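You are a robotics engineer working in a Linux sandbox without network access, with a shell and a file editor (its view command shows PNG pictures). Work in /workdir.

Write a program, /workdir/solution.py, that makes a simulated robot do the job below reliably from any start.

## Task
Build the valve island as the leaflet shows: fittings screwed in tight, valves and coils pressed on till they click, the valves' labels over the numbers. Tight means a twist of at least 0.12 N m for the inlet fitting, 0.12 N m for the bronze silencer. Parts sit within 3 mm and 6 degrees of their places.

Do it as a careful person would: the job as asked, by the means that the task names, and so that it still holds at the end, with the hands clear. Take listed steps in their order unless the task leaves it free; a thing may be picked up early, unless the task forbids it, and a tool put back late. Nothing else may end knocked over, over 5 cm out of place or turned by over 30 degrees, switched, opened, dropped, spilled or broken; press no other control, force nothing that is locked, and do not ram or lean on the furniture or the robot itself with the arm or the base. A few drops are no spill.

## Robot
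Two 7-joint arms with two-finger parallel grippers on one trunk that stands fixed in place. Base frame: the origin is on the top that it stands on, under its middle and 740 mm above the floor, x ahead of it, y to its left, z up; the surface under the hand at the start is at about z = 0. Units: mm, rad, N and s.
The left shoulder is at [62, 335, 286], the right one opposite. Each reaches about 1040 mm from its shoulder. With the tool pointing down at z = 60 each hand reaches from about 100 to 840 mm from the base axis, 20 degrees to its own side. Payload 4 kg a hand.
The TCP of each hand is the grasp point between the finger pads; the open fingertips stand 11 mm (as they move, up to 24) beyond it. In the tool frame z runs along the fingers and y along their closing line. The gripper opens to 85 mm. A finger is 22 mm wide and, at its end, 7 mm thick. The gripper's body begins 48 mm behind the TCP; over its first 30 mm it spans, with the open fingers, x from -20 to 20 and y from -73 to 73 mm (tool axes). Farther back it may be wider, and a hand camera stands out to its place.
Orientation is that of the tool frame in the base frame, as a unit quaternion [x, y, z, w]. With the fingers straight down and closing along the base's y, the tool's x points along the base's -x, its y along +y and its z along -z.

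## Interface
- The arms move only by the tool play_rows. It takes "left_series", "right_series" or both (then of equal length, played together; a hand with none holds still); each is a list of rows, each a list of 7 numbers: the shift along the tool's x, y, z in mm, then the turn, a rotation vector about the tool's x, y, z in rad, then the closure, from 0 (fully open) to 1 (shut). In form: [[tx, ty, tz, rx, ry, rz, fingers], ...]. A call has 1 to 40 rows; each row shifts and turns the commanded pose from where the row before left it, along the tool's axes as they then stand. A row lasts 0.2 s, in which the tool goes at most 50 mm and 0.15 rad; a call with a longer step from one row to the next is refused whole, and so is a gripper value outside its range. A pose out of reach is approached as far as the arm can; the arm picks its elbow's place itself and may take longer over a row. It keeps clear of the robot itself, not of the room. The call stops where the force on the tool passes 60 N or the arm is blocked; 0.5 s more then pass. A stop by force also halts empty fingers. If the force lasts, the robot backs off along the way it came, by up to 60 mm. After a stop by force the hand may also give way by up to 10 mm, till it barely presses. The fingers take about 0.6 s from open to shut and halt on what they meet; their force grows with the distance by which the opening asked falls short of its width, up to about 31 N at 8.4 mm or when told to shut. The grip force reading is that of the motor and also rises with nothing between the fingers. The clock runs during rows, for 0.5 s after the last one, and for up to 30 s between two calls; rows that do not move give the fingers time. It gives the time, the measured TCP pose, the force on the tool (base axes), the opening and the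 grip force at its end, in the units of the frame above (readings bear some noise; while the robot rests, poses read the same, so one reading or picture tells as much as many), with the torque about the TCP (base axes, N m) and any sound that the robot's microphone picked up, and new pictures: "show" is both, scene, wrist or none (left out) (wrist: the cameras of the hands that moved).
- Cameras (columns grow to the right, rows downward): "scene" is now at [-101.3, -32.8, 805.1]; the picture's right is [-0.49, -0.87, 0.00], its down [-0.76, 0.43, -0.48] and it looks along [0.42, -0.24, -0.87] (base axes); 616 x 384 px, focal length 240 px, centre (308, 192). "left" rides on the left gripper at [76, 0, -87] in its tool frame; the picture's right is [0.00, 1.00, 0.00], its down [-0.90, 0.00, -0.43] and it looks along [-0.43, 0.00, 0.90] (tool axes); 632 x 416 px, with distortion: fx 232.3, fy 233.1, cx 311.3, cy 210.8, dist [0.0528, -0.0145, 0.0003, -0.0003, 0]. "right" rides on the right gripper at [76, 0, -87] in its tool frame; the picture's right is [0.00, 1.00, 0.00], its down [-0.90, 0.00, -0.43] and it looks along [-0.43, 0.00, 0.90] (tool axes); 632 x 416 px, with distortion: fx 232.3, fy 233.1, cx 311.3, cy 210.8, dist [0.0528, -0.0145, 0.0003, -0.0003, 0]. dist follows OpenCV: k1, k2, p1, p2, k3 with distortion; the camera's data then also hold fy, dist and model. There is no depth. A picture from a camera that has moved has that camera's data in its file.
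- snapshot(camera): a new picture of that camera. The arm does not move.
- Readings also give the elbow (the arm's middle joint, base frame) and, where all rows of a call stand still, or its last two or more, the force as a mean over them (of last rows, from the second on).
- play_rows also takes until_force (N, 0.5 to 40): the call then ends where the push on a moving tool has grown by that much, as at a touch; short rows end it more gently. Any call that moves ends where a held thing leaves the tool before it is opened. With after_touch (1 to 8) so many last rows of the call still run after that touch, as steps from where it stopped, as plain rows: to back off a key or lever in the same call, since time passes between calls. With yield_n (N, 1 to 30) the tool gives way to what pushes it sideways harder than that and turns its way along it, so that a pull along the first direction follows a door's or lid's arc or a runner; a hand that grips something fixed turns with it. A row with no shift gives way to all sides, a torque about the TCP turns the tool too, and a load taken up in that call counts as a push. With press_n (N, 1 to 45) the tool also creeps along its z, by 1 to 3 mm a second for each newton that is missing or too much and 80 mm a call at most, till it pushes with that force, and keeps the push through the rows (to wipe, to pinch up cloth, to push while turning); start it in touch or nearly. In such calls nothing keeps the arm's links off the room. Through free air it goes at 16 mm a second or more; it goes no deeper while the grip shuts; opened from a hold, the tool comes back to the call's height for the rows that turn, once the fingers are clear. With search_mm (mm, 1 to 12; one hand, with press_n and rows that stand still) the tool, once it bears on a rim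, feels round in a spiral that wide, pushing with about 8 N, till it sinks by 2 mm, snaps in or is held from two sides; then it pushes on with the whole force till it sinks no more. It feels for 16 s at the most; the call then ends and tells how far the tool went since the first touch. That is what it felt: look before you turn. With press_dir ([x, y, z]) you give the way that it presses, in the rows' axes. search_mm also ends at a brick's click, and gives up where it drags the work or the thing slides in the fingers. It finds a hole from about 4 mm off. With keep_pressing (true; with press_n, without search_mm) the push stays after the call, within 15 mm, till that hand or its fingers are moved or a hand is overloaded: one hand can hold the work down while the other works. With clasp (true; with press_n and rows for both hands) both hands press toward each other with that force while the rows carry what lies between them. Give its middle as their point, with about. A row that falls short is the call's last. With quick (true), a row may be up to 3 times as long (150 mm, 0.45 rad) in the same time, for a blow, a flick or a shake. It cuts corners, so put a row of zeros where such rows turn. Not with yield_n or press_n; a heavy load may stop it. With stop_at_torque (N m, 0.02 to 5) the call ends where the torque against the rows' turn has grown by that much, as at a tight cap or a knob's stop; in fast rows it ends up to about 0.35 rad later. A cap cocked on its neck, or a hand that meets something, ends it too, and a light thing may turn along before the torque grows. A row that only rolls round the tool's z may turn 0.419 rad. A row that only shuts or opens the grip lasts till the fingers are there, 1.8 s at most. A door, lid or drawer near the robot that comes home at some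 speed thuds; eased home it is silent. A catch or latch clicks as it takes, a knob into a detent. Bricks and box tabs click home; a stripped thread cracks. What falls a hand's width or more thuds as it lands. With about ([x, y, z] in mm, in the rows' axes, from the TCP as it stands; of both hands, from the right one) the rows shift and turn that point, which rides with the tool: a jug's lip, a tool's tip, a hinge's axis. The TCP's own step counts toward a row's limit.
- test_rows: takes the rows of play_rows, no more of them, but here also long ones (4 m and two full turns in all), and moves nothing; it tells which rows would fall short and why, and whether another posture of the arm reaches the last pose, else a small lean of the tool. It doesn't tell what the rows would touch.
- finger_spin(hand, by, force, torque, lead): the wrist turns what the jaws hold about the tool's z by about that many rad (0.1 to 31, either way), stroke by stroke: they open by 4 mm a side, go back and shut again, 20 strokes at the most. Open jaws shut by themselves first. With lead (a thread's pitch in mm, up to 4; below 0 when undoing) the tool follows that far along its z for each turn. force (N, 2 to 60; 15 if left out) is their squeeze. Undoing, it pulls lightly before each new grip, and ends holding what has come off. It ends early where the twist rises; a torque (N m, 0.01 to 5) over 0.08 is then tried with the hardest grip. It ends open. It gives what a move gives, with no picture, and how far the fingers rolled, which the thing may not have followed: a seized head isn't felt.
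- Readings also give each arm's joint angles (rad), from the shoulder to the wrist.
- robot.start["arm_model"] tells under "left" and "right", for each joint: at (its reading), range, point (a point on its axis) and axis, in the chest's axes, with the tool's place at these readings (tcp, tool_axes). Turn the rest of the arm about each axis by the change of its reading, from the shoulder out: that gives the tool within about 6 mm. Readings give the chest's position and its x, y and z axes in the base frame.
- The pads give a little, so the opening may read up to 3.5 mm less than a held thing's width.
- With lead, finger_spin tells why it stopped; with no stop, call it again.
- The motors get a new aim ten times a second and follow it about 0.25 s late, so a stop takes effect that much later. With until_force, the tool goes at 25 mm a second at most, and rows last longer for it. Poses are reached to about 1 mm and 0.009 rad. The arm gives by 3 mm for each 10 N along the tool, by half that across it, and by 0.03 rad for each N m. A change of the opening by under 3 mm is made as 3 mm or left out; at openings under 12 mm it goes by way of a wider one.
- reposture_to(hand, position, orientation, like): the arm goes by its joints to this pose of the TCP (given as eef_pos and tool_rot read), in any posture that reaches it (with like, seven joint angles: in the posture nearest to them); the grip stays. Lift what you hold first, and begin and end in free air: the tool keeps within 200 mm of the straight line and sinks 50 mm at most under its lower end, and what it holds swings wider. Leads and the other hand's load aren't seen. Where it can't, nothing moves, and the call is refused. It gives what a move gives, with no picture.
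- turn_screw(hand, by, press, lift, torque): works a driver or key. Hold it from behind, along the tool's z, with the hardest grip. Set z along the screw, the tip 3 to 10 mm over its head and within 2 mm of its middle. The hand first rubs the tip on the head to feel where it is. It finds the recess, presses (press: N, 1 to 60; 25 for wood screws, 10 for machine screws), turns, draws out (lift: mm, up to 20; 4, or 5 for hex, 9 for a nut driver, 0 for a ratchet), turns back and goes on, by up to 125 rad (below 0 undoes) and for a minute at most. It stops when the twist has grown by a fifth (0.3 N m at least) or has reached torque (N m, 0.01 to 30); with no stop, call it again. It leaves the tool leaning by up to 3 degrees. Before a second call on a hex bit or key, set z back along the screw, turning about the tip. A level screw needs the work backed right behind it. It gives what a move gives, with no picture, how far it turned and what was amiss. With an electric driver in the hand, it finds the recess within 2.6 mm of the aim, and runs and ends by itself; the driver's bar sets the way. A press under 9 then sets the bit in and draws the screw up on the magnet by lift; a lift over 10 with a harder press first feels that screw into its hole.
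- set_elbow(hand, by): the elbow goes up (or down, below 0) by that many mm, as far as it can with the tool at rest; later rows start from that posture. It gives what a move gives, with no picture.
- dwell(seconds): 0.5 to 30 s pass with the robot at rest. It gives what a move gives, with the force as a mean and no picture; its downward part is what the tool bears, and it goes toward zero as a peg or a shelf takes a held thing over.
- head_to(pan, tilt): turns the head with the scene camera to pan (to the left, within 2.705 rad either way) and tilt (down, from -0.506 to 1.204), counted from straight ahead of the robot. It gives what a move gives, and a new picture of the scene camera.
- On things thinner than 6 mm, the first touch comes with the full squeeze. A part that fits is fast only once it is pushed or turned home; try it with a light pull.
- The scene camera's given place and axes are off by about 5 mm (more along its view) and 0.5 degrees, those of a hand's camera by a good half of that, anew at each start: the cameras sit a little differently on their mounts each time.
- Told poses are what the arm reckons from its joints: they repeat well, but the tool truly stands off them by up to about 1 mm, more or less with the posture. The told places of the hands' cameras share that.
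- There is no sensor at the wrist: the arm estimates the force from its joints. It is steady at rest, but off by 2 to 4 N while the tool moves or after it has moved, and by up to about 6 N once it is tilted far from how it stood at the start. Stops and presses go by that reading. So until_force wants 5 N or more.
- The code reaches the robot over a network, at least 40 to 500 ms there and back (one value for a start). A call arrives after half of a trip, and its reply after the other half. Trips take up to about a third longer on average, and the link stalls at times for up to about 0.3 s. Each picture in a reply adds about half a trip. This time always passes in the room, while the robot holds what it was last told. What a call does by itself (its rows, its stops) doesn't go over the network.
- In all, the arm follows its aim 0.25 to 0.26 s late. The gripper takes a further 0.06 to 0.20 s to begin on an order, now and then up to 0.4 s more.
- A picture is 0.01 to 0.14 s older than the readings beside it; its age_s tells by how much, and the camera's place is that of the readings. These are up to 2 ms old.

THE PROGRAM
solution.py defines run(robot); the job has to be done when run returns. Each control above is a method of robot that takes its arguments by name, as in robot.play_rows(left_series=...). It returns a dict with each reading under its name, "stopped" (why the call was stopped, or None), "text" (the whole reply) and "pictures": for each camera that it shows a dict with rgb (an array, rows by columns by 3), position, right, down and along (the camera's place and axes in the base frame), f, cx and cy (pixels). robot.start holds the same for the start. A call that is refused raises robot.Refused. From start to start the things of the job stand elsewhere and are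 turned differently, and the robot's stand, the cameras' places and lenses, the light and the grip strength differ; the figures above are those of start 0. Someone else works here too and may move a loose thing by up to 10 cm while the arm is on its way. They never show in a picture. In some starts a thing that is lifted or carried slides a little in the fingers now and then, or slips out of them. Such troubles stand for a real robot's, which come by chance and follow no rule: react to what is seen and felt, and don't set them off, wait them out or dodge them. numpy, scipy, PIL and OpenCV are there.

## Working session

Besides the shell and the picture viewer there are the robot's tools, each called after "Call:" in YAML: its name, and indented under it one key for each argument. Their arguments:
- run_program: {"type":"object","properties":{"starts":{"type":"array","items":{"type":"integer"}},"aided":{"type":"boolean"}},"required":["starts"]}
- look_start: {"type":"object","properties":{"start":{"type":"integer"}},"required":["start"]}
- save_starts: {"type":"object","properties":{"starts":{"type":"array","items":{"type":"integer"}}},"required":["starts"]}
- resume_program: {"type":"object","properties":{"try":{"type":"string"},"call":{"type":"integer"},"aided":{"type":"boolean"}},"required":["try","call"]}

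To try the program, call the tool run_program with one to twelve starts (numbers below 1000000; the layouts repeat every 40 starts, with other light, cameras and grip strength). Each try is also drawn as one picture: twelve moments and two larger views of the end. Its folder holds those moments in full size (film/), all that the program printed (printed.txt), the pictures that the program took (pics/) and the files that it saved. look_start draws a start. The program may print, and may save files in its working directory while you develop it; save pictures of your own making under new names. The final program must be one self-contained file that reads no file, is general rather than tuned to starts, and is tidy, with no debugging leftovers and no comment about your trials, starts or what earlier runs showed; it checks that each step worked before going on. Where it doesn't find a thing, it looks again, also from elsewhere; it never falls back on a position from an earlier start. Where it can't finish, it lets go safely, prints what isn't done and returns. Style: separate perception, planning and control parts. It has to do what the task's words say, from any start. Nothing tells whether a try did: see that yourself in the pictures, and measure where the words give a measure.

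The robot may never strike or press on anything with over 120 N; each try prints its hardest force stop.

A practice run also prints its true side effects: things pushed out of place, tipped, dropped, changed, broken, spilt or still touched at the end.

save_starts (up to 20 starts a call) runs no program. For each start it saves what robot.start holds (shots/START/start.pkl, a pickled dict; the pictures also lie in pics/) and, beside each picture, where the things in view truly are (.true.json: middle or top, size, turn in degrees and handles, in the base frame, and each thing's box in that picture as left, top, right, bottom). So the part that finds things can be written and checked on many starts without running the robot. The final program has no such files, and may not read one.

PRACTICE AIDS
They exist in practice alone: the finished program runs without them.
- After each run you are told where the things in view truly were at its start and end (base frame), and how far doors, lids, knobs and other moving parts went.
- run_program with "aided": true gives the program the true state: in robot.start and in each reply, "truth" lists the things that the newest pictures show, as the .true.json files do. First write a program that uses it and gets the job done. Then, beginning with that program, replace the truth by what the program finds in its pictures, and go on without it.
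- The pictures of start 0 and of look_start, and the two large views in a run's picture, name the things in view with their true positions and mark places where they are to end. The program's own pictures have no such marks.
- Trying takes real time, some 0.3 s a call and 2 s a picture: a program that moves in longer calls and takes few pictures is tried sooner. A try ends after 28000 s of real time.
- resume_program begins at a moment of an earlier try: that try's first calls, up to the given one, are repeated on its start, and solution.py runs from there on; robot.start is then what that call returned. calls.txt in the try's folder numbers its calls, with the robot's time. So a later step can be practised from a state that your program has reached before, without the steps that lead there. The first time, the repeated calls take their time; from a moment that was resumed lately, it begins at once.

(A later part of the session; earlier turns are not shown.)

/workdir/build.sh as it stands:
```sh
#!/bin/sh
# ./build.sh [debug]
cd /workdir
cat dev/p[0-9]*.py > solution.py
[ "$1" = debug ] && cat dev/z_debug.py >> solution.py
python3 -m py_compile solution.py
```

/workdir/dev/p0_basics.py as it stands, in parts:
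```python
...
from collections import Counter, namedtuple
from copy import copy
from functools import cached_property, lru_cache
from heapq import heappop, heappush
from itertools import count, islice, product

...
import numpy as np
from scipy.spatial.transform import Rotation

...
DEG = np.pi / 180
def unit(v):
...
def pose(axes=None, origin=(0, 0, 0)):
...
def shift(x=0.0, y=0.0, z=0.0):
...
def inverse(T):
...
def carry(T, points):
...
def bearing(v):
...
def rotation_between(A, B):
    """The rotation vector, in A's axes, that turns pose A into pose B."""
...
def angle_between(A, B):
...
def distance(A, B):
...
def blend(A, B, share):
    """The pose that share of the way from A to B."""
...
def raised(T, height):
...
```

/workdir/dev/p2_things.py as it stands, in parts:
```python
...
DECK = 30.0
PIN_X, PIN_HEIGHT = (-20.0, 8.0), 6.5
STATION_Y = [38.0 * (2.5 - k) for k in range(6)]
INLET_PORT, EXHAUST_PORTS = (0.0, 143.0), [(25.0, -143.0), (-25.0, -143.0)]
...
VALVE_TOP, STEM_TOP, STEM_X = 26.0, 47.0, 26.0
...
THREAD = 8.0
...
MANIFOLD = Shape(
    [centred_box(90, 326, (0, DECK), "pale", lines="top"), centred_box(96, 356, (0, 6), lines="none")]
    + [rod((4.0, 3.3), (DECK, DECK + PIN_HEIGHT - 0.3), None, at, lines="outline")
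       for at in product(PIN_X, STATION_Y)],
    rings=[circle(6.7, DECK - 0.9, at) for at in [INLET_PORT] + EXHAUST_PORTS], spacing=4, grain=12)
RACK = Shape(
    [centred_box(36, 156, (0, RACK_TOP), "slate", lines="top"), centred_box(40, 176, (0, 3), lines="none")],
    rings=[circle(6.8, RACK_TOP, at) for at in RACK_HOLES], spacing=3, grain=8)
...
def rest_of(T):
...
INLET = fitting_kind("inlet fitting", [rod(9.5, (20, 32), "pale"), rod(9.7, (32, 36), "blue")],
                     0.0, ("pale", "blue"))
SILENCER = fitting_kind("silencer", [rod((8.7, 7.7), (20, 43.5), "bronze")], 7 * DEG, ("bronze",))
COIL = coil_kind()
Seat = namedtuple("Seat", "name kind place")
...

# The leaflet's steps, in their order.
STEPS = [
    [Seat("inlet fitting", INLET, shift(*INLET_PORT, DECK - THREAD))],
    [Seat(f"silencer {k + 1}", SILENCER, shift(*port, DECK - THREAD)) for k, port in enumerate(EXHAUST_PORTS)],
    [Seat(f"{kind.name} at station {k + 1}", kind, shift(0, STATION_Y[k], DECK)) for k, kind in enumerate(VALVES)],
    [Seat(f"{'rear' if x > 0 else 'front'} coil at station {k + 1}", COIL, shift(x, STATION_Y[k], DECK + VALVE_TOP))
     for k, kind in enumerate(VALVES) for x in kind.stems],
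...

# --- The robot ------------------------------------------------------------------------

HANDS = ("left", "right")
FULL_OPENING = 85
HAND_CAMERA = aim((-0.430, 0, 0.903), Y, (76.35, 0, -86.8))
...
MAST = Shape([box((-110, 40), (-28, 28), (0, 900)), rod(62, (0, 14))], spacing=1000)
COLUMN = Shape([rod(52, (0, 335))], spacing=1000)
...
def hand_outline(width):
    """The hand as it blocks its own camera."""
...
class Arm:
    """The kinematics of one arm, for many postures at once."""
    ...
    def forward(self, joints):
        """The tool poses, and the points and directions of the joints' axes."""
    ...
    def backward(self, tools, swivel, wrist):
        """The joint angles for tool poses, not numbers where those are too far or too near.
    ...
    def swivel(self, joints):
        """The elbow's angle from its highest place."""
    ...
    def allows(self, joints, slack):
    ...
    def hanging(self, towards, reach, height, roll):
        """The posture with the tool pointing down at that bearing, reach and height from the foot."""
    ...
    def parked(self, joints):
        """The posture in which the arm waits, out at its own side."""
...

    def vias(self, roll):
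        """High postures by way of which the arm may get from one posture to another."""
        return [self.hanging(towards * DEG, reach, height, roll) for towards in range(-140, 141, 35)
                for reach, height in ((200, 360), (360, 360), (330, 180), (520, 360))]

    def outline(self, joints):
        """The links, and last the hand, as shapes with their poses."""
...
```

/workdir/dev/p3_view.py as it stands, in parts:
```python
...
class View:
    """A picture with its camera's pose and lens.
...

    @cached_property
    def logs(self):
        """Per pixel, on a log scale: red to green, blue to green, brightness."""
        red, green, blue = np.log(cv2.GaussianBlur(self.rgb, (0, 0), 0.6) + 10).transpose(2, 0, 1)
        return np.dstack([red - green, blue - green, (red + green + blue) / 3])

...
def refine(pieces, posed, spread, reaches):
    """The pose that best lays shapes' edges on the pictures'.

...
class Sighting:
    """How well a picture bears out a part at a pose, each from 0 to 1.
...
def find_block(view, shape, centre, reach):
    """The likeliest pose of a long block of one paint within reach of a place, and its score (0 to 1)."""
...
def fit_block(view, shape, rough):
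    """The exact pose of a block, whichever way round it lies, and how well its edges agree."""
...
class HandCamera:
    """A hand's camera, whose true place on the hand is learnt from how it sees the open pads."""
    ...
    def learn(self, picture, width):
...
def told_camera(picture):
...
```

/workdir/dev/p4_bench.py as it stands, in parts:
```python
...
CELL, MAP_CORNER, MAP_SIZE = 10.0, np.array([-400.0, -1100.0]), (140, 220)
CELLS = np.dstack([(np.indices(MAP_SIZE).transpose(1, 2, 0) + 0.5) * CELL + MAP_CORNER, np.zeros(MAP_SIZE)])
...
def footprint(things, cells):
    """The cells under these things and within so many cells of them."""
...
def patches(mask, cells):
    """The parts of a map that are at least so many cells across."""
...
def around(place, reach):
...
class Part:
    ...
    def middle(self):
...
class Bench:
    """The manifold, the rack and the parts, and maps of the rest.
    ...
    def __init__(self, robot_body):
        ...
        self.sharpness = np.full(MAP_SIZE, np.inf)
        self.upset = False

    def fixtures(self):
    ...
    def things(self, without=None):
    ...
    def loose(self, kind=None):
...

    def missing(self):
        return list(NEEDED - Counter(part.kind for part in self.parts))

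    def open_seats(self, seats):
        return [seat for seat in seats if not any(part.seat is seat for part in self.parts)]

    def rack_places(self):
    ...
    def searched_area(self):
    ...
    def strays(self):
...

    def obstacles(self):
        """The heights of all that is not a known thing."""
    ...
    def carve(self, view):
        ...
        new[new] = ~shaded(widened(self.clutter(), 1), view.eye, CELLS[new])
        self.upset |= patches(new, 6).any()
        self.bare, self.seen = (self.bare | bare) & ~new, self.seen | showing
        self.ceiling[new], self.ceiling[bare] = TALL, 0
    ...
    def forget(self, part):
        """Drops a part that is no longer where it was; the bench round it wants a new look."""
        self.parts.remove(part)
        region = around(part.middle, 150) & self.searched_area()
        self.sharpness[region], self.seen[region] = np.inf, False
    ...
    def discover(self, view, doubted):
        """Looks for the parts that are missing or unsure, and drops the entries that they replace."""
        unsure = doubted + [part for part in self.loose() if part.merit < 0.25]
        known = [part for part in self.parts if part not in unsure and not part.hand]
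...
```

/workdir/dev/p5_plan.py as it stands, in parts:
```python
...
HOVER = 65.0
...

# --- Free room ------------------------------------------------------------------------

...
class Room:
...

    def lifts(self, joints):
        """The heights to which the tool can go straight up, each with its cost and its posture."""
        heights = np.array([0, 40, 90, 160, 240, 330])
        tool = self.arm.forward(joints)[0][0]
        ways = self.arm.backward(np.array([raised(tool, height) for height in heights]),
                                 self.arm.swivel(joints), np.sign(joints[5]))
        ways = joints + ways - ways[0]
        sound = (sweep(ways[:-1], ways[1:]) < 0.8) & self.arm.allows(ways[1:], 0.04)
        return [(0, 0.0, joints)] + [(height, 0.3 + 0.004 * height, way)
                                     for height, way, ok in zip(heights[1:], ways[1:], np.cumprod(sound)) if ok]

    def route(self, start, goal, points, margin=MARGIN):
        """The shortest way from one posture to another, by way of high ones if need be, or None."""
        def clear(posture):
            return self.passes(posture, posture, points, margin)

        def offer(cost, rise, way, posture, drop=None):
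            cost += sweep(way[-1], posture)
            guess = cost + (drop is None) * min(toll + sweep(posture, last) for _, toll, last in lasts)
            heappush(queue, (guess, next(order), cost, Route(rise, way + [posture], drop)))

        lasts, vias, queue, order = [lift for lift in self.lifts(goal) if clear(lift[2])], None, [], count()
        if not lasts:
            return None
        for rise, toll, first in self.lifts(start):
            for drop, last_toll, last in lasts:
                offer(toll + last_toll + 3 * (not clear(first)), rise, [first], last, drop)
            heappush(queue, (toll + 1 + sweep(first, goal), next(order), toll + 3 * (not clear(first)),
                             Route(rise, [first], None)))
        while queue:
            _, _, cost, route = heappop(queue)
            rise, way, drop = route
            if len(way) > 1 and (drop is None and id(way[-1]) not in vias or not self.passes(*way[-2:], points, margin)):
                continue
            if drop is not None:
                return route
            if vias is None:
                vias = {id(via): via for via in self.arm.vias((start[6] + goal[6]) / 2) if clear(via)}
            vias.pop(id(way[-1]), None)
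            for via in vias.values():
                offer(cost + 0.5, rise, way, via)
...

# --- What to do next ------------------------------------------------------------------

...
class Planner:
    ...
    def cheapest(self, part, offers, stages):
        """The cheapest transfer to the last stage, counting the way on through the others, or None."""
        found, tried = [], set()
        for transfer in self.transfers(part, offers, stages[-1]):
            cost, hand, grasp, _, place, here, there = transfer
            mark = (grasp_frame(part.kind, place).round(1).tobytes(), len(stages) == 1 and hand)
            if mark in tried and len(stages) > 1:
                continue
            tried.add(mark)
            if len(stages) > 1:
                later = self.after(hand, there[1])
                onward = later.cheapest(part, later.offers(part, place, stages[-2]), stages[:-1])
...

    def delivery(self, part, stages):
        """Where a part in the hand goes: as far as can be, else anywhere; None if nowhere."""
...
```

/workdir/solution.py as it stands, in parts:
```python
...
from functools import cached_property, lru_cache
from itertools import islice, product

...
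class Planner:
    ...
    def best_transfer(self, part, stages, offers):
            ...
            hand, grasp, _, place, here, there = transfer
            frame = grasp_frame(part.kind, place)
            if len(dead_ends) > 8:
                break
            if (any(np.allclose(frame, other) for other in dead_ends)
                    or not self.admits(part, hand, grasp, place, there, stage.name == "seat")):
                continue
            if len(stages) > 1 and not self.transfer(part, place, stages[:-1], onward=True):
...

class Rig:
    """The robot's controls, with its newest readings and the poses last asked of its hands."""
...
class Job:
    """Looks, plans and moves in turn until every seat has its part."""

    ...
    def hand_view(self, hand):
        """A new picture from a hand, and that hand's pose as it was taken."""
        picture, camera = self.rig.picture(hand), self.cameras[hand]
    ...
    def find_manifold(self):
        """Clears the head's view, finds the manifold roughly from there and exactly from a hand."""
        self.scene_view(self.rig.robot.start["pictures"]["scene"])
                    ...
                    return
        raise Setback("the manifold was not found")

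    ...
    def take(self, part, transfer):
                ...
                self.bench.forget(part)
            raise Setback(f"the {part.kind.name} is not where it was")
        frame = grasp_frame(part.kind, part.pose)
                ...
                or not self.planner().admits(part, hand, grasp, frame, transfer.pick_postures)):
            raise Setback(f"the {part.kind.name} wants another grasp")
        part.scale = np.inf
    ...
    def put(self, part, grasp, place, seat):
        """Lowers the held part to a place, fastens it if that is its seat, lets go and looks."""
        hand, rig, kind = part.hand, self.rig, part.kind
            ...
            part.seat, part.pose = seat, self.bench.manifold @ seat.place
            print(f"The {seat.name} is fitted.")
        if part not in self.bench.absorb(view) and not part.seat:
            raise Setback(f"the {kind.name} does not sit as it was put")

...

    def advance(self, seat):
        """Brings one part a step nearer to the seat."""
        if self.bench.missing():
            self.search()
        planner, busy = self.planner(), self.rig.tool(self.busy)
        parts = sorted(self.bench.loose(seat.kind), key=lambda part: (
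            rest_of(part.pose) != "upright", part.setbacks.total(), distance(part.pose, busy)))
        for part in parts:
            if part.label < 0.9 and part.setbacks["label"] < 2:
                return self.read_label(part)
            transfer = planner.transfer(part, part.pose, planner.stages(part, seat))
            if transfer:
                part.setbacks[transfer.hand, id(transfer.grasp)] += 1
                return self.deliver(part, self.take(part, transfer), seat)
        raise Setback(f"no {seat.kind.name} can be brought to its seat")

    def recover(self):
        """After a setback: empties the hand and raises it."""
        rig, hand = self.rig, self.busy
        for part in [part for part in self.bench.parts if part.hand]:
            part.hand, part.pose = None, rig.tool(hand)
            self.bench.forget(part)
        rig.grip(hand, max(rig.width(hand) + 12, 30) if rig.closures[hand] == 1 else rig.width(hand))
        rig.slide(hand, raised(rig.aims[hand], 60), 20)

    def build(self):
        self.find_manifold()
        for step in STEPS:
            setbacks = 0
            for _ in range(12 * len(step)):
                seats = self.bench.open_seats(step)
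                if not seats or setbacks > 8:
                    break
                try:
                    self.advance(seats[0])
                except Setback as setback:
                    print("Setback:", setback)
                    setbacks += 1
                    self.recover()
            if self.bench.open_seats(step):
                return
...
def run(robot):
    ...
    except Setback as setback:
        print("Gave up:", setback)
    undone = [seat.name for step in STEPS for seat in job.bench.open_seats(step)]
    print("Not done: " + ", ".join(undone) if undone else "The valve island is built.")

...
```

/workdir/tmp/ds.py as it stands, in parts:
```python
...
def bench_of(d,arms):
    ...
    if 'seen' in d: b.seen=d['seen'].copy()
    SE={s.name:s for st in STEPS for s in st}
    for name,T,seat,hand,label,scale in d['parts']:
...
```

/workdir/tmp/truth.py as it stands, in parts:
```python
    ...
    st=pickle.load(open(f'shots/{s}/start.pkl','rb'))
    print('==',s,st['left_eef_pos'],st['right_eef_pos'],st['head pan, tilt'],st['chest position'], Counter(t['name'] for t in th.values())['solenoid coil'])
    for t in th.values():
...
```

```bash
cd /workdir && python3 - <<'E'
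p='/workdir/dev/p0_basics.py'; s=open(p).read()
s=s.replace("from heapq import heappop, heappush\nfrom itertools import count, islice, product","from itertools import islice, product")
s=s.replace("from scipy.spatial","from scipy.sparse.csgraph import dijkstra\nfrom scipy.spatial")
open(p,'w').write(s)
p='/workdir/dev/p5_plan.py'; s=open(p).read()
a=s.index('    def lifts(self'); b=s.index('# --- What to do next')
s=s[:a]+'''    def lifts(self, joints):
        """The heights to which the tool can go straight up, each with its posture."""
        heights = np.array([0, 40, 90, 160, 240, 330])
        tool = self.arm.forward(joints)[0][0]
        ways = self.arm.backward(np.array([raised(tool, height) for height in heights]),
                                 self.arm.swivel(joints), np.sign(joints[5]))
        ways = joints + ways - ways[0]
        sound = (sweep(ways[:-1], ways[1:]) < 0.8) & self.arm.allows(ways[1:], 0.04)
        return [(0, joints)] + list(zip(heights[1:], ways[1:]))[:np.cumprod(sound).sum()]

    def route(self, start, goal, points, margin=MARGIN):
        """The shortest way from one posture to another, by way of high ones if need be, or None."""
        firsts, lasts = self.lifts(start), self.lifts(goal)
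        vias = [(0, np.r_[via[:6], (start[6] + goal[6]) / 2]) for via in self.arm.vias]
        heights, postures = map(np.array, zip(*firsts, *vias, *lasts))
        starts, ends = np.arange(len(firsts)), np.arange(len(postures))[-len(lasts):]

        @lru_cache(maxsize=None)
        def passes(a, b):
            return self.passes(postures[a], postures[b], points, margin)

        tolls = 0.004 * heights + 0.3 * (heights > 0)
        tolls[starts] += [3 * (not passes(k, k)) for k in starts]
        costs = sweep(postures[:, None], postures) + 0.5 + tolls[:, None] + tolls
        costs[:, starts] = costs[ends] = costs[:, [k for k in ends if not passes(k, k)]] = np.inf
        for _ in range(200):
            totals, before, _ = dijkstra(costs, indices=starts, min_only=True, return_predecessors=True)
            way = [ends[totals[ends].argmin()]]
            if np.isinf(totals[way[0]]):
                break
            while before[way[0]] >= 0:
                way.insert(0, before[way[0]])
            blocked = [(a, b) for a, b in zip(way, way[1:]) if not passes(a, b)]
            if not blocked:
                return Route(heights[way[0]], postures[way], heights[way[-1]])
            for a, b in blocked:
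                costs[a if passes(b, b) else slice(None), b] = np.inf
        return None


'''+s[b:]
s=s.replace('''            mark = (grasp_frame(part.kind, place).round(1).tobytes(), len(stages) == 1 and hand)
            if mark in tried and len(stages) > 1:
                continue
            tried.add(mark)
            if len(stages) > 1:
''','''            frame = grasp_frame(part.kind, place)
            if len(stages) > 1 and any(np.allclose(frame, other) for other in tried):
                continue
            tried.append(frame)
            if len(stages) > 1:
''').replace("found, tried = [], set()","found, tried = [], []")
open(p,'w').write(s)
p='/workdir/dev/p2_things.py'; s=open(p).read()
s=s.replace('''    def vias(self, roll):
        """High postures by way of which the arm may get from one posture to another."""
        return [self.hanging(towards * DEG, reach, height, roll) for towards in range(-140, 141, 35)
''','''    @cached_property
    def vias(self):
        """High postures by way of which the arm may get from one posture to another."""
        return [self.hanging(towards * DEG, reach, height, 0) for towards in range(-140, 141, 35)
''')
open(p,'w').write(s)
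E
cat > dev/p6_control.py <<'E'
# ======================================================================================
# Control
# ======================================================================================

class Setback(Exception):
    """A step did not go as planned; the job goes on from what is then seen."""


class Refusal(Setback):
    """The robot refused a call and did not move."""


class Rig:
    """The robot's controls, with its newest readings and the poses last asked of its hands."""

    def __init__(self, robot):
        self.robot, self.state, self.sounds = robot, robot.start, []
        chest = pose(np.array(self.state["chest axes"]).T, self.state["chest position"])
        self.arms = {hand: Arm(self.state["arm_model"][hand], chest) for hand in HANDS}
        self.aims = {hand: self.tool(hand) for hand in HANDS}
        self.closures = dict.fromkeys(HANDS, 0.0)

    def tool(self, hand):
        return pose(Rotation.from_quat(self.state[hand + "_tool_rot"]).as_matrix(), self.state[hand + "_eef_pos"])

    def height(self, hand):
        return self.state[hand + "_eef_pos"][2]

    def joints(self, hand):
        return np.array(self.state[hand + "_joint angles"])

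    def width(self, hand):
        return float(np.clip(self.state[hand + "_width"], 0, FULL_OPENING))

    def clicked(self):
        return any(word in str(sound) for sound in self.sounds for word in ("snap", "click"))

    def call(self, control, **arguments):
        try:
            reply = getattr(self.robot, control)(**arguments)
        except self.robot.Refused as refusal:
            raise Refusal(f"{control} was refused: {refusal}") from None
        self.state = {**self.state, "stopped": None, **reply}
        self.sounds += [reply["heard"]] if "heard" in reply else []
        return reply

    def picture(self, camera):
        return self.call("snapshot", camera=camera)["pictures"][camera]

    def turn_head(self, pan):
        return self.call("head_to", pan=pan, tilt=self.state["head pan, tilt"][1])["pictures"]["scene"]

    def arrive(self, hand, goal):
        """Notes where the hand is now aimed; returns whether that is the goal."""
        tool = self.tool(hand)
        there = not self.state["stopped"] and distance(tool, goal) < 5 and angle_between(tool, goal) < 0.04
        self.aims[hand] = goal if there else tool
        return there

    def slide(self, hand, goal, step=40.0, **options):
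        """Moves the tool straight towards a pose, by that many mm a row; returns whether it got there."""
        start = self.aims[hand]
        count = int(max(distance(start, goal) / step, angle_between(start, goal) / 0.12)) + 1
        way = [blend(start, goal, k / count) for k in range(count + 1)]
        rows = [[*(inverse(a) @ b)[:3, 3].tolist(), *rotation_between(a, b).tolist(), self.closures[hand]]
                for a, b in zip(way, way[1:])]
        for first in range(0, count, 40):
            self.call("play_rows", **{hand + "_series": rows[first:first + 40]}, **options)
            if not self.arrive(hand, way[min(first + 40, count)]):
                return False
        return True

    def glide(self, hand, goal, step=40.0, **options):
        if not self.slide(hand, goal, step, **options):
            raise Setback(f"the {hand} hand fell short: {self.state['stopped'] or 'out of reach'}")

    def feel(self, hand, goal):
        """Moves gently towards a pose until the hand bears on something; returns how far it fell short."""
        for _ in range(4):
            before = self.tool(hand)
            if self.slide(hand, goal, 4, until_force=7) or distance(self.tool(hand), before) < 1.5:
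                break
        return distance(self.tool(hand), goal)

    def stay(self, hand, count=1, **options):
        return self.call("play_rows", **{hand + "_series": [[0.0] * 6 + [self.closures[hand]]] * count}, **options)

    def grip(self, hand, opening):
        closure = 1 - min(opening / FULL_OPENING, 1.0)
        if closure != self.closures[hand]:
            self.closures[hand] = closure
            self.stay(hand)

    def swing(self, hand, start, goal, tool=None):
        """Goes from posture to posture by the joints, in halves where the tool would stray or sink."""
        tools = self.arms[hand].forward(np.linspace(start, goal, 13))[0]
        way = tools[:, :3, 3]
        stray = np.linalg.norm(way - np.linspace(way[0], way[-1], 13), axis=1).max()
        if stray > 130 or way[:, 2].min() < min(way[0, 2], way[-1, 2]) - 25:
            self.swing(hand, start, (start + goal) / 2)
            self.swing(hand, (start + goal) / 2, goal, tool)
            return
        tool = tools[-1] if tool is None else tool
        self.call("reposture_to", hand=hand, position=tool[:3, 3].tolist(),
                  orientation=Rotation.from_matrix(tool[:3, :3]).as_quat().tolist(), like=goal.tolist())
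        if not self.arrive(hand, tool) or np.abs(self.joints(hand) - goal)[[3, 5]].max() > 0.5:
            raise Setback(f"the {hand} arm did not reach its posture: {self.state['stopped']}")

    def follow(self, hand, route, tool):
        """Takes a hand along a route that ends at that tool pose."""
        rise, postures, drop = route
        if rise:
            self.glide(hand, raised(self.aims[hand], rise))
        for k in range(1, len(postures)):
            self.swing(hand, postures[k - 1], postures[k], raised(tool, drop) if k == len(postures) - 1 else None)
        if drop:
            self.glide(hand, tool)

    def press(self, hand, force, search=None):
        """Pushes straight down with that force, feeling round for the hole if a search width is given."""
        options = {"press_n": force, "press_dir": (-self.aims[hand][2, :3]).tolist()}
        self.stay(hand, 6, **options, **({"search_mm": search} if search else {}))
        self.aims[hand] = self.tool(hand)

    def spin(self, hand, torque, lead):
        """Screws the held thing in and ends open; returns whether it came to that torque."""
        reply = self.call("finger_spin", hand=hand, by=31, force=25, torque=torque, lead=lead)
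        self.aims[hand], self.closures[hand] = self.tool(hand), 1 - self.width(hand) / FULL_OPENING
        return "torque asked for" in (reply["stopped"] or "")


E
cat > dev/p7_job.py <<'E'
# ======================================================================================
# The job
# ======================================================================================

class Pilot:
    """Gets the arms about, one at a time."""

    def __init__(self, rig, bench):
        self.rig, self.bench, self.busy = rig, bench, None

    def planner(self):
        return Planner(self.rig.arms, self.bench, {hand: self.rig.joints(hand) for hand in HANDS}, self.busy)

    def drive(self, trip):
        """Makes a trip, with more room if the robot refuses the way, and with less if there is none."""
        for margin in (MARGIN, 50, 100, 3):
            route = self.planner().route(trip, margin)
            if route:
                with suppress(Refusal):
                    return self.rig.follow(trip.hand, route, trip.tool)
        raise Setback(f"no way was found for the {trip.hand} arm")

    def park(self, hand):
        self.drive(self.planner().parking(hand))

    def travel(self, trip):
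        if self.busy not in (None, trip.hand):
            self.park(self.busy)
        self.busy = trip.hand
        self.drive(trip)


class Scout:
    """Takes pictures where they are wanted and keeps the bench up to date."""

    def __init__(self, rig, bench, pilot):
        self.rig, self.bench, self.pilot, self.scene_mat = rig, bench, pilot, None
        self.cameras = {hand: HandCamera() for hand in HANDS}
        for hand in HANDS:
            self.cameras[hand].learn(rig.state["pictures"][hand], rig.width(hand))

    def arm_outlines(self, looking=None):
        return [link for hand, arm in self.rig.arms.items()
                for link in arm.outline(self.rig.joints(hand))[:3 if hand == looking else None]]

    def scene_view(self, picture):
        view = View(picture, told_camera(picture), self.arm_outlines(), self.bench.things(), self.scene_mat)
        self.scene_mat = view.mat
        self.bench.carve(view)
        return view

    def glance(self):
        """Sees from the head whether anything big has been moved."""
        self.scene_view(self.rig.picture("scene"))

    def hand_view(self, hand):
        """A new picture from a hand, and that hand's pose as it was taken."""
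        picture, camera, width = self.rig.picture(hand), self.cameras[hand], self.rig.width(hand)
        camera.learn(picture, width)
        tool = told_camera(picture) @ inverse(HAND_CAMERA)
        tool[:3, 3] = self.rig.tool(hand)[:3, 3]
        robot = [(hand_outline(round(width)), tool)] + self.bench.robot_body + self.arm_outlines(hand)
        view = View(picture, tool @ camera.place, robot, self.bench.things(), camera.mat)
        camera.mat = view.mat
        return view, tool

    def view_after(self, trip):
        if not trip:
            raise Setback("no place was found to look from")
        self.pilot.travel(trip)
        self.rig.grip(trip.hand, FULL_OPENING)
        return self.hand_view(trip.hand)[0]

    def look(self, target, far, **wishes):
        return self.view_after(self.pilot.planner().look(target, far, **wishes))

    def find_manifold(self):
        """Clears the head's view, finds the manifold roughly from there and exactly from a hand."""
        bench = self.bench
        self.scene_view(self.rig.state["pictures"]["scene"])
        for hand in HANDS:
            self.pilot.park(hand)
        self.pilot.busy = "right"
        for pan in (self.rig.state["head pan, tilt"][0], 0.0, 0.6, -0.6):
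            rough, score = find_block(self.scene_view(self.rig.turn_head(pan)), MANIFOLD, (300, 0), 550)
            if score < 0.4:
                continue
            bench.manifold, target, sides = rough, carry(rough, DECK * Z), []
            self.scene_view(self.rig.turn_head(bearing(target + 300 * X)))
            for _ in range(3):
                view = self.look(target, 250, shun=sides)
                sides.append(unit(view.eye - target))
                fitted, support = fit_block(view, MANIFOLD, find_block(view, MANIFOLD, target, 30)[0])
                if support > 0.45:
                    bench.manifold = fitted
                    return bench.absorb(view)
            bench.manifold = None
        raise Setback("the manifold was not found")

    def scan(self, area, far, done):
        """Looks at an area of the bench, from the manifold outward, until done or all of it is seen."""
        bench, wanted, failures = self.bench, far / 182, 0
        nearness = np.exp(-np.linalg.norm(CELLS - bench.manifold[:3, 3], axis=-1) / 250)
        for _ in range(30):
            unseen = np.float32(area() & (bench.sharpness > wanted))
            if done() or unseen.sum() < 4 or failures > 5:
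                return
            worth = cv2.GaussianBlur(unseen, (0, 0), 0.025 * far) * unseen * nearness
            target = CELLS[np.unravel_index(worth.argmax(), MAP_SIZE)]
            try:
                bench.absorb(self.look(target + 10 * Z, far))
            except Setback:
                failures += 1
            bench.sharpness[around(target, 50) & (bench.sharpness > wanted)] = wanted

    def survey(self):
        """Looks wherever something unknown lies, until the rack and all the parts are known."""
        bench = self.bench

        def done():
            return bench.rack is not None and not bench.missing() and not bench.unsure()

        self.scan(bench.unexplained, 300, done)
        self.scan(bench.strays, 200, done)

    def search(self, kind):
        """Looks for a loose part of a kind: first where something unknown lies, then everywhere."""
        bench = self.bench
        for _ in range(2):
            for area, far in ((bench.unexplained, 300), (bench.strays, 200),
                              (bench.searched_area, 300), (bench.searched_area, 200)):
                self.scan(area, far, lambda: bench.loose(kind))
            if bench.loose(kind):
                return
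            bench.sharpness[:] = np.inf
            self.glance()
        raise Stuck(f"no {kind.name} was found")

    def read_label(self, part):
        """Looks at whichever end of a valve is easier to see."""
        planner = self.pilot.planner()
        trips = [planner.look(carry(part.pose, (41 * end, 0, 17)), 170, facing=end * part.pose[:3, 0])
                 for end in (-1, 1)]
        part.label_looks += 1
        self.bench.absorb(self.view_after(min(filter(None, trips), default=None,
                                              key=lambda trip: planner.effort(trip.hand, trip.posture))))


ENTRY = {"valve": PIN_HEIGHT, "coil": STEM_TOP - VALVE_TOP, "fitting": THREAD}
PRESS_FORCES = (32, 43)
TORQUE, PITCH = 0.2, 1.5


class Fitter:
    """Takes parts, carries them, and puts them down or fastens them."""

    def __init__(self, rig, bench, pilot, scout):
        self.rig, self.bench, self.pilot, self.scout = rig, bench, pilot, scout

    def holds(self, part):
        return abs(self.rig.width(part.hand) - part.grasp.width) < 3.5

    def check_hold(self, part):
        if not self.holds(part):
            raise Setback(f"the {part.kind.name} is not between the fingers")

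    def take(self, part, transfer):
        """Picks a part up after a last look at it."""
        hand, grasp, rig, bench = transfer.hand, transfer.grasp, self.rig, self.bench
        planned, opening = grasp_frame(part.kind, part.pose) @ grasp.tool, grasp.width + APPROACH_GAP
        rig.grip(hand, opening)
        self.pilot.travel(Trip(hand, planned @ shift(z=-HOVER), transfer.pick_postures[1], hand_points(opening), None))
        part.scale = np.inf
        if part not in bench.absorb(self.scout.hand_view(hand)[0]):
            bench.forget(part)
            raise Setback(f"the {part.kind.name} is not where it was")
        frame = grasp_frame(part.kind, part.pose)
        tool = frame @ grasp.tool
        if (distance(tool, planned) > 15 or angle_between(tool, planned) > 0.3
                or not self.pilot.planner().admits(part, hand, grasp, frame, transfer.pick_postures, APPROACH_GAP)):
            raise Setback(f"the {part.kind.name} wants another grasp")
        rig.glide(hand, tool @ shift(z=-48))
        if rig.feel(hand, tool) > 3:
            raise Setback(f"the fingers met something by the {part.kind.name}")
        rig.grip(hand, 0)
        offset = carry(inverse(tool), rig.tool(hand)[:3, 3]) * (1, 0, 1)
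        part.hand, part.grasp = hand, grasp._replace(tool=grasp.tool @ shift(*offset))
        self.check_hold(part)
        bench.lift(part)
        rig.glide(hand, raised(tool, HOVER), 20)

    def deliver(self, part, stages):
        """Carries the held part as far through the stages as can be, and puts it there."""
        hand, kind = part.hand, part.kind
        for _ in range(4):
            transfer = self.pilot.planner().delivery(part, stages)
            if not transfer:
                break
            self.pilot.travel(Trip(hand, raised(transfer.place @ part.grasp.tool, HOVER), transfer.put_postures[2],
                                   load_points(kind, part.grasp), part))
            self.check_hold(part)
            part.pose = self.rig.tool(hand) @ inverse(part.grasp.tool)
            view, tool = self.scout.hand_view(hand)
            part.pose = tool @ locate_in_hand(view, kind, tool, inverse(part.grasp.tool))
            turned = part.read_label(view)
            part.grasp = regrasped(part, tool)
            self.bench.absorb(view)
            transfer = transfer._replace(grasp=part.grasp, place=self.exact_place(view, transfer))
            if not turned and (part.grasp.fits or not transfer.seat) and self.pilot.planner().has_room(part, transfer):
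                return self.put(part, transfer.place, transfer.seat)
        raise Setback(f"no place was found for the {kind.name}")

    def exact_place(self, view, transfer):
        bench = self.bench
        if transfer.seat:
            return locate_seat(view, bench, MANIFOLD) @ inverse(bench.manifold) @ transfer.place
        if in_rack(transfer.place):
            return locate_seat(view, bench, RACK) @ inverse(bench.rack) @ transfer.place
        return transfer.place

    def put(self, part, place, seat):
        """Lowers the held part to a place, fastens it if that is its seat, lets go and looks."""
        hand, rig, kind = part.hand, self.rig, part.kind
        tool = place @ part.grasp.tool
        entry = ENTRY[kind.family] if seat or in_rack(place) else 0.0
        rig.glide(hand, raised(tool, HOVER - 12))
        rig.glide(hand, raised(tool, entry + 14), 15)
        rig.sounds.clear()
        gap = rig.feel(hand, raised(tool, -2)) - 2
        self.check_hold(part)
        if entry and kind.family != "valve" and gap > entry - 2.5:
            rig.press(hand, 10, search=4)
        fast = seat and (self.screw_in(hand, tool) if kind.family == "fitting" else self.press_on(part, tool))
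        self.let_go(part, place)
        view = self.scout.hand_view(hand)[0]
        if fast and Sighting(view, kind, place).paint > 0.4:
            part.seat, part.pose = seat, self.bench.manifold @ seat.place
            print(f"The {seat.name} is fitted.")
        if part not in self.bench.absorb(view) and not part.seat:
            raise Setback(f"the {kind.name} does not sit as it was put")

    def press_on(self, part, tool):
        """Presses the held part home until it clicks."""
        rig = self.rig
        for force in PRESS_FORCES:
            on_rim = rig.height(part.hand) - tool[2, 3] > ENTRY[part.kind.family] - 2.5
            rig.press(part.hand, force, search=4 if on_rim else None)
            if rig.clicked():
                return True
            self.check_hold(part)
        raise Setback(f"the {part.kind.name} did not click")

    def screw_in(self, hand, tool):
        """Turns the held fitting in its port; returns whether it is tight."""
        if self.rig.height(hand) - tool[2, 3] > THREAD - 1.5:
            raise Setback("the fitting did not find its port")
        return any(self.rig.spin(hand, TORQUE, PITCH) for _ in range(4))

    def let_go(self, part, place):
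        hand, rig = part.hand, self.rig
        rig.grip(hand, max(rig.width(hand), part.grasp.width + RELEASE_GAP))
        part.hand, part.pose, part.scale = None, place, np.inf
        rig.glide(hand, rig.aims[hand] @ shift(z=-HOVER), 22)

    def recover(self):
        """After a setback: gets the hand clear, and looks where a part has left it."""
        rig, hand, part = self.rig, self.pilot.busy, self.bench.held()
        if part and self.holds(part):
            rig.slide(hand, raised(rig.aims[hand], max(130 - rig.height(hand), 0)), 20)
            return
        if part:
            part.hand, part.pose = None, rig.tool(hand)
            self.bench.forget(part)
        if rig.closures[hand] == 1:
            rig.grip(hand, rig.width(hand) + APPROACH_GAP)
        if rig.height(hand) < 100:
            rig.slide(hand, rig.aims[hand] @ shift(z=-50), 20)
        self.bench.absorb(self.scout.hand_view(hand)[0])

    def put_away(self):
        """Sets a part that is still held down on the bench, or failing that on what is under it."""
        part = self.bench.held()
        if part:
            with suppress(Setback):
                self.deliver(part, self.pilot.planner().stages(part, None))
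        if part and part.hand:
            self.rig.feel(part.hand, raised(self.rig.aims[part.hand], -self.rig.height(part.hand)))
            self.let_go(part, self.rig.tool(part.hand) @ inverse(part.grasp.tool))


class Job:
    """Looks, plans and moves in turn until every seat has its part."""

    def __init__(self, robot):
        self.rig = Rig(robot)
        self.bench = Bench([(MAST, np.eye(4))] + [(COLUMN, shift(*arm.foot)) for arm in self.rig.arms.values()])
        self.pilot = Pilot(self.rig, self.bench)
        self.scout = Scout(self.rig, self.bench, self.pilot)
        self.fitter = Fitter(self.rig, self.bench, self.pilot, self.scout)

    def move(self, part, stages, transfer):
        try:
            self.fitter.take(part, transfer)
            self.fitter.deliver(part, stages)
        except Setback:
            part.failures[transfer.hand, id(transfer.grasp)] += 1
            raise

    def advance(self, seats):
        """Brings one part a step nearer to one of these seats, or makes room for that."""
        bench, held = self.bench, self.bench.held()
        if held:
            held.failures["delivery"] += 1
            seat = next((seat for seat in seats if seat.kind is held.kind and held.failures["delivery"] % 2), None)
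            return self.fitter.deliver(held, self.pilot.planner().stages(held, seat))
        self.scout.glance()
        if not bench.loose(seats[0].kind):
            self.scout.search(seats[0].kind)
        planner, tool = self.pilot.planner(), self.rig.tool(self.pilot.busy)
        parts = sorted(bench.loose(seats[0].kind), key=lambda part: (
            part.failures.total() // 2, rest_of(part.pose) != "upright", distance(part.pose, tool)))
        for part in parts:
            stages = planner.stages(part, seats[0])
            transfer = planner.transfer(part, stages)
            if transfer and transfer.seat and part.label < 0.9 and part.label_looks < 2:
                return self.scout.read_label(part)
            if transfer:
                return self.move(part, stages, transfer)
        errand = next(filter(None, map(planner.clearing, parts)), None)
        if errand:
            return self.move(*errand)
        bench.absorb(self.scout.look(parts[0].middle, 200))
        raise Setback(f"no {seats[0].kind.name} can be brought to its seat")

    def do_step(self, step):
        setbacks = 0
        for _ in range(10 + 6 * len(step)):
            seats = self.bench.open_seats(step)
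            if not seats:
                return
            try:
                self.advance(seats)
            except Setback as setback:
                print("Setback:", setback)
                setbacks += 1
                with suppress(Setback):
                    self.fitter.recover()
        raise Stuck(f"too many setbacks at the {self.bench.open_seats(step)[0].name}")

    def build(self):
        self.scout.find_manifold()
        self.scout.survey()
        for step in STEPS:
            self.do_step(step)

    def finish(self):
        """Leaves the hands empty and clear of the work."""
        with suppress(Setback):
            self.fitter.put_away()
        with suppress(Setback):
            self.pilot.park(self.pilot.busy or "right")


def run(robot):
    job = Job(robot)
    try:
        job.build()
    except (Setback, Stuck) as reason:
        print("Gave up:", reason)
    job.finish()
    undone = [seat.name for step in STEPS for seat in job.bench.open_seats(step)]
    print("Not done: " + ", ".join(undone) if undone else "The valve island is built.")
E
python3 - <<'E'
p='/workdir/dev/p0_basics.py'; s=open(p).read()
s=s.replace("from copy import copy","from contextlib import suppress\nfrom copy import copy")
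open(p,'w').write(s)
p='/workdir/dev/p6_control.py'; s=open(p).read()
s=s.replace('''class Rig:''','''class Stuck(Exception):
    """The job cannot be finished."""


class Rig:''')
open(p,'w').write(s)
p='/workdir/dev/p5_plan.py'; s=open(p).read()
s=s.replace('''# --- Free room''','''def regrasped(part, tool):
    """A held part's grasp as it has come out. A part that has tipped much cannot be fitted from it."""
    held = inverse(part.pose) @ tool
    return part.grasp._replace(tool=held, fits=part.grasp.fits and -held[2, 2] > np.cos(2.5 * part.kind.tilt_doubt))


# --- Free room''',1)
open(p,'w').write(s)
p='/workdir/dev/p4_bench.py'; s=open(p).read()
s=s.replace('''    def missing(self):''','''    def unsure(self):
        return [part for part in self.loose() if part.merit < 0.25]

    def held(self):
        return next((part for part in self.parts if part.hand), None)

    def missing(self):''')
s=s.replace("unsure = doubted + [part for part in self.loose() if part.merit < 0.25]","unsure = doubted + self.unsure()")
s=s.replace('''    def obstacles(self):''','''    def unexplained(self):
        return self.strays() | self.searched_area() & ~self.seen

    def obstacles(self):''')
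s=s.replace('''        self.parts.remove(part)
        region''','''        self.parts = [other for other in self.parts if other is not part]
        region''')
s=s.replace("        self.upset = False\n","").replace("        self.upset |= patches(new, 6).any()\n","")
open(p,'w').write(s)
E
sed -i '/^#CLOUDS$/d;/^#END$/d' dev/p3_view.py; ./build.sh
```

```text
(no output)
```

```bash
cd /workdir && python3 - <<'E'
p='/workdir/dev/p5_plan.py'; s=open(p).read()
s=s.replace('''    held = inverse(part.pose) @ tool
    return part.grasp._replace(tool=held, fits=part.grasp.fits and -held[2, 2] > np.cos(2.5 * part.kind.tilt_doubt))''','''    held, limit = inverse(part.pose) @ tool, 5 if part.kind.family == "fitting" else 12
    return part.grasp._replace(tool=held, fits=part.grasp.fits and -held[2, 2] > np.cos(limit * DEG))''')
open(p,'w').write(s)
p='/workdir/dev/p7_job.py'; s=open(p).read()
s=s.replace('''        if entry and kind.family != "valve" and gap > entry - 2.5:
            rig.press(hand, 10, search=4)
        fast = seat and (self.screw_in(hand, tool) if kind.family == "fitting" else self.press_on(part, tool))
''','''        if entry and kind.family != "valve" and gap > entry - 2.5:
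            rig.press(hand, 10, search=4)
            if rig.height(hand) - tool[2, 3] > entry - 1.5:
                raise Setback(f"the {kind.name} did not go in")
        fast = seat and (self.screw_in(hand) if kind.family == "fitting" else self.press_on(part, tool))
''')
s=s.replace('''    def screw_in(self, hand, tool):
        """Turns the held fitting in its port; returns whether it is tight."""
        if self.rig.height(hand) - tool[2, 3] > THREAD - 1.5:
            raise Setback("the fitting did not find its port")
''','''    def screw_in(self, hand):
        """Turns the held fitting in its port; returns whether it is tight."""
''')
s=s.replace('''        setbacks = 0
        for _ in range(10 + 6 * len(step)):
            seats = self.bench.open_seats(step)
            if not seats:
                return
            try:
                self.advance(seats)
            except Setback as setback:
                print("Setback:", setback)
                setbacks += 1
                with suppress(Setback):
                    self.fitter.recover()
        raise Stuck(f"too many setbacks at the {self.bench.open_seats(step)[0].name}")
''','''        for seat in step:
            self.fill(seat)
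''')
a=s.index('    def advance(self, seats)'); b=s.index('    def finish(self)')
s=s[:a]+'''    def advance(self, seat):
        """Brings a part a step nearer to a seat, or makes room for that."""
        bench, held = self.bench, self.bench.held()
        if held:
            held.failures["delivery"] += 1
            again = held.kind is seat.kind and held.failures["delivery"] % 2
            return self.fitter.deliver(held, self.pilot.planner().stages(held, seat if again else None))
        self.scout.glance()
        if not bench.loose(seat.kind):
            self.scout.search(seat.kind)
        planner, tool = self.pilot.planner(), self.rig.tool(self.pilot.busy)
        parts = sorted(bench.loose(seat.kind), key=lambda part: (
            part.failures.total() // 2, rest_of(part.pose) != "upright", distance(part.pose, tool)))
        for part in parts:
            stages = planner.stages(part, seat)
            transfer = planner.transfer(part, stages)
            if transfer and transfer.seat and part.label < 0.9 and part.label_looks < 2:
                return self.scout.read_label(part)
            if transfer:
                return self.move(part, stages, transfer)
        errand = next(filter(None, map(planner.clearing, parts)), None)
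        if errand:
            return self.move(*errand)
        bench.absorb(self.scout.look(parts[0].middle, 200))
        raise Setback(f"no {seat.kind.name} can be brought to its seat")

    def fill(self, seat):
        for _ in range(ATTEMPTS):
            try:
                self.advance(seat)
            except Setback as setback:
                print("Setback:", setback)
                with suppress(Setback):
                    self.fitter.recover()
            if self.bench.is_filled(seat):
                return
        raise Stuck(f"too many setbacks with the {seat.name}")

    def build(self):
        self.scout.find_manifold()
        self.scout.survey()
        for seat in SEATS:
            self.fill(seat)

'''+s[b:]
s=s.replace("undone = [seat.name for step in STEPS for seat in job.bench.open_seats(step)]","undone = [seat.name for seat in SEATS if not job.bench.is_filled(seat)]")
s=s.replace("TORQUE, PITCH = 0.2, 1.5\n","TORQUE, PITCH = 0.2, 1.5\nATTEMPTS = 16\n")
open(p,'w').write(s)
p='/workdir/dev/p4_bench.py'; s=open(p).read()
s=s.replace('''    def open_seats(self, seats):
        return [seat for seat in seats if not any(part.seat is seat for part in self.parts)]
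''','''    def is_filled(self, seat):
        return any(part.seat is seat for part in self.parts)
''')
open(p,'w').write(s)
p='/workdir/dev/p2_things.py'; s=open(p).read()
a=s.index("# The leaflet's steps"); b=s.index('# --- The robot')
s=s[:a]+'''# The seats in the order of the leaflet's steps.
SEATS = [
    Seat("inlet fitting", INLET, shift(*INLET_PORT, DECK - THREAD)),
    *(Seat(f"silencer {k + 1}", SILENCER, shift(*port, DECK - THREAD)) for k, port in enumerate(EXHAUST_PORTS)),
    *(Seat(f"{kind.name} at station {k + 1}", kind, shift(0, STATION_Y[k], DECK)) for k, kind in enumerate(VALVES)),
    *(Seat(f"{'rear' if x > 0 else 'front'} coil at station {k + 1}", COIL, shift(x, STATION_Y[k], DECK + VALVE_TOP))
      for k, kind in enumerate(VALVES) for x in kind.stems),
]
NEEDED = Counter(seat.kind for seat in SEATS)


'''+s[b:]
open(p,'w').write(s)
E
sed -i 's/SE={s.name:s for st in STEPS for s in st}/SE={s.name:s for s in SEATS}/' tmp/ds.py
cat >> tmp/ds.py <<'E'
def dump_bench(b):
    return dict(manifold=b.manifold,rack=b.rack,ceiling=b.ceiling.astype(np.uint16),bare=b.bare,seen=b.seen,sharp=b.sharpness.astype(np.float16),parts=[(p.kind.name,p.pose,p.seat and p.seat.name,p.hand,p.label,p.scale) for p in b.parts])
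E
cat > tmp/c1.py <<'E'
import sys; sys.path.insert(0,'/workdir/tmp')
from ds import *
import json
R=L('tmp/ds.pkl')
def scene(run):
    f=sorted(glob.glob(run+'/pics/*_scene.json'))[-1]; j=json.load(open(f)); j['rgb']=cv2.imread(f[:-4]+'png')[...,::-1]; return j
def one(r):
    arms=arms_of(r['s']); b=Bench(body_of(arms))
    pic=scene(r['run']); d=V(r['fs'][0])
    b.carve(View(pic,told_camera(pic),[l for h,a in arms.items() for l in a.outline(a.parked(d['joints'][h]))]))
    b.manifold=r['M']
    for k,f in enumerate(r['fs']): b.absorb(mkview(V(f),arms))
    return r['s'],dump_bench(b)
from multiprocessing import Pool
cv2.setNumThreads(1)
pickle.dump(dict(Pool(2).map(one,R)),open('tmp/benches.pkl','wb'))
E
cat > tmp/c2.py <<'E'
import sys; sys.path.insert(0,'/workdir/tmp')
from ds import *
def simulate(s,d,verbose=False):
    arms=arms_of(s); b=bench_of(d,arms); J={h:a.parked(np.zeros(7)) for h,a in arms.items()}; busy='right'; out=[]; t0=time.process_time(); way=0
    def go(trip):
        nonlocal busy,way
        P=Planner(arms,b,dict(J),busy)
        if busy!=trip.hand:
            t=P.parking(busy); r=P.route(t)
            if not r: out.append('NOPARK')
            J[busy]=t.posture; busy=trip.hand; P=Planner(arms,b,dict(J),busy)
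        r=P.route(trip)
        if not r: out.append('NOROUTE')
        else: way+=sum(sweep(x,y) for x,y in zip(r.postures,r.postures[1:])); 
        if r and verbose: print('   route',r.rise,len(r.postures),r.drop,trip.posture)
        J[busy]=trip.posture
    for seat in SEATS:
        if not b.loose(seat.kind): continue
        o=seat.kind.name[0]+':'
        for k in range(6):
            P=Planner(arms,b,dict(J),busy); tool=arms[busy].forward(J[busy])[0][0]; tr=None
            parts=sorted(b.loose(seat.kind),key=lambda p:(rest_of(p.pose)!='upright',distance(p.pose,tool)))
            for part in parts:
                stages=P.stages(part,seat); tr=P.transfer(part,stages)
                if tr: break
            if not tr:
                e=next(filter(None,map(P.clearing,parts)),None)
                if not e: o+='STUCK%s'%parts[0].middle.round().tolist(); break
                part,stages,tr=e; o+='[clear %s]'%part.kind.name
            g=tr.grasp; T=grasp_frame(part.kind,part.pose)@g.tool
            if verbose: print(part.kind.name,part.middle,tr.hand,'z',T[:3,2],'->',tr.place[:3,3],rest_of(tr.place),'cost %.1f'%tr.cost)
            go(Trip(tr.hand,T@shift(z=-HOVER),tr.pick_postures[1],hand_points(g.width+16),None)); J[busy]=tr.pick_postures[2]
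            part.hand,part.grasp=tr.hand,g; b.lift(part); b.bare|=footprint([(part.kind.shape,part.pose)],2)
            t2=Planner(arms,b,dict(J),busy).delivery(part,stages)
            if not t2: o+='NODELIVERY'; t2=tr
            go(Trip(t2.hand,raised(t2.place@g.tool,HOVER),t2.put_postures[2],load_points(part.kind,g),part)); J[busy]=t2.put_postures[1]
            part.hand,part.pose,part.seat=None,t2.place,t2.seat
            o+=tr.hand[0].upper()+('' if t2.seat else 'r' if in_rack(t2.place) else rest_of(t2.place)[0])+('%d'%round(np.arccos(-T[2,2])/DEG) if T[2,2]>-.999 else '')
            if t2.seat: break
        out.append(o)
    return '%d cpu %.0f way %.0f '%(s,time.process_time()-t0,way)+' '.join(out)
def one(a): r=simulate(*a); print(r,flush=True)
if __name__=='__main__':
    from multiprocessing import Pool
    cv2.setNumThreads(1); B=L('tmp/benches.pkl')
    if len(sys.argv)>1: print(simulate(int(sys.argv[1]),B[int(sys.argv[1])],True))
    else: Pool(2).map(one,list(B.items()),1)
E
export OMP_NUM_THREADS=1; time python3 tmp/c1.py; time python3 tmp/c2.py
```

```text
41 cpu 21 way 78 i:RlRr25R s:Lr32L s:[clear coil]Lu15[clear coil]Lu[clear coil]Lu15[clear coil]Lu15STUCK[271.0, -165.0, 11.0] r:Lu45R w:STUCK[168.0, 385.0, 10.0] b:STUCK[156.0, 160.0, 23.0] y:Ru25R g:Lu25L o:Lu25L NOROUTE c:L c:L c:Lu15L NOROUTE c:Lu15L c:L NOROUTE c:Lu30L c:Lu15L c:R c:STUCK[272.0, -19.0, 11.0]
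44 cpu 23 way 77 i:STUCK[-34.0, 88.0, 12.0] s:Lr32L s:[clear coil]Lu15STUCK[273.0, 97.0, 11.0] r:Lu25R w:STUCK[520.0, 721.0, 23.0] b:Ru35R y:Ll25Ru45R g:Ll25Lu35R o:LlLu45L c:R c:R c:R c:Ru30R c:Ru30R NOROUTE c:Ru30R c:L c:L c:STUCK[556.0, -99.0, 11.0]
45 cpu 16 way 80 i:Lr25R s:Rl28Rr32R s:[clear yellow valve]Rl25[clear coil]RuSTUCK[333.0, 22.0, 11.0] r:[clear coil]RuSTUCK[374.0, 294.0, 10.0] w:Ru45R b:Lu35L y:Lu25L g:Lu25L o:Lu25L c:L c:R c:L c:L c:L c:L c:Lu30L c:R c:Ru35R
40 cpu 112 way 49 i:Ru35L s:[clear coil]Lu15[clear coil]Lu30[clear coil]Lu30STUCK[336.0, -367.0, 11.0] s:STUCK[336.0, -367.0, 11.0] r:Lu25L w:Lu45L b:STUCK[166.0, -275.0, 10.0] y:LlLu35L g:STUCK[281.0, 12.0, 10.0] o:STUCK[110.0, -155.0, 10.0] NOROUTE c:Lu15L c:L c:L c:Ru15L c:Ru15L c:[clear coil]RuSTUCK[335.0, -725.0, 11.0] c:STUCK[335.0, -725.0, 11.0] c:R c:STUCK[64.0, -414.0, 11.0]
52 cpu 31 way 93 i:Rr45R s:Rl28Ru42L s:Ll7Lu32L r:Lu45L w:Lu45L b:Lu35L y:LlLu25L g:Ll25Lu25L o:Lu35L c:L c:Lu15L c:L c:L c:L NOROUTE c:L c:L c:R c:Ru15L
53 cpu 13 way 73 i:Rr25R s:Rr62R s:STUCK[128.0, -428.0, 11.0] r:Ru35R w:Ru35R b:STUCK[398.0, 288.0, 10.0] y:[clear coil]Ru[clear coil]Ru[clear coil]RuSTUCK[346.0, -10.0, 10.0] g:Rl25Lu35L o:Lu35R c:R c:R c:R c:R c:L c:Lu30L NOROUTE c:L c:R c:R
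54 cpu 30 way 95 i:Rl35Rr25R s:Rr32L s:Ll28Lr42L r:[clear orange valve]Ll25STUCK[243.0, 314.0, 10.0] w:Ll25Ru25R b:Ru35R y:Lu35L g:Ru25R o:Lu35L c:L c:Lu15L c:L c:L c:Lu15L c:Lu30L c:R c:STUCK[274.0, -164.0, 11.0] c:STUCK[274.0, -164.0, 11.0]
55 cpu 21 way 87 i:RlLr45L NOROUTE s:Rr62R s:STUCK[575.0, -219.0, 11.0] r:Ru25R w:Rl25Lu45L b:Lu35L y:Lu25R NOROUTE g:Rl25Ru25R NOROUTE o:Lu45L c:L c:L c:L c:L c:Lu15L c:L c:L c:L c:L
66 cpu 15 way 77 i:Rr45R s:Ll7Lr32L NOROUTE s:[clear coil]LuSTUCK[66.0, -235.0, 11.0] r:STUCK[392.0, 318.0, 10.0] w:[clear blue valve]Lu25STUCK[332.0, 150.0, 10.0] b:R y:Ll25Ru35L g:Lu35L o:Lu45L c:L NOROUTE c:Lu30R c:R c:Ru15R c:R c:Ru15R c:R c:R c:R
47 cpu 378 way 41 i:Ru45L s:Rl7Rr32R s:[clear coil]Ru15STUCK[199.0, -596.0, 11.0] r:STUCK[346.0, -373.0, 10.0] w:STUCK[273.0, -110.0, 10.0] b:STUCK[421.0, -258.0, 10.0] y:STUCK[206.0, 47.0, 10.0] g:STUCK[95.0, -241.0, 10.0] o:STUCK[73.0, -99.0, 10.0] c:Ru15L c:Ru15L c:[clear coil]Ru[clear coil]RuSTUCK[15.0, -805.0, 11.0] c:R c:STUCK[353.0, -584.0, 11.0] c:R c:R c:R c:R
real	1m36.215s
user	2m40.449s
sys	0m4.434s

real	7m22.572s
user	10m58.467s
sys	0m3.694s
```

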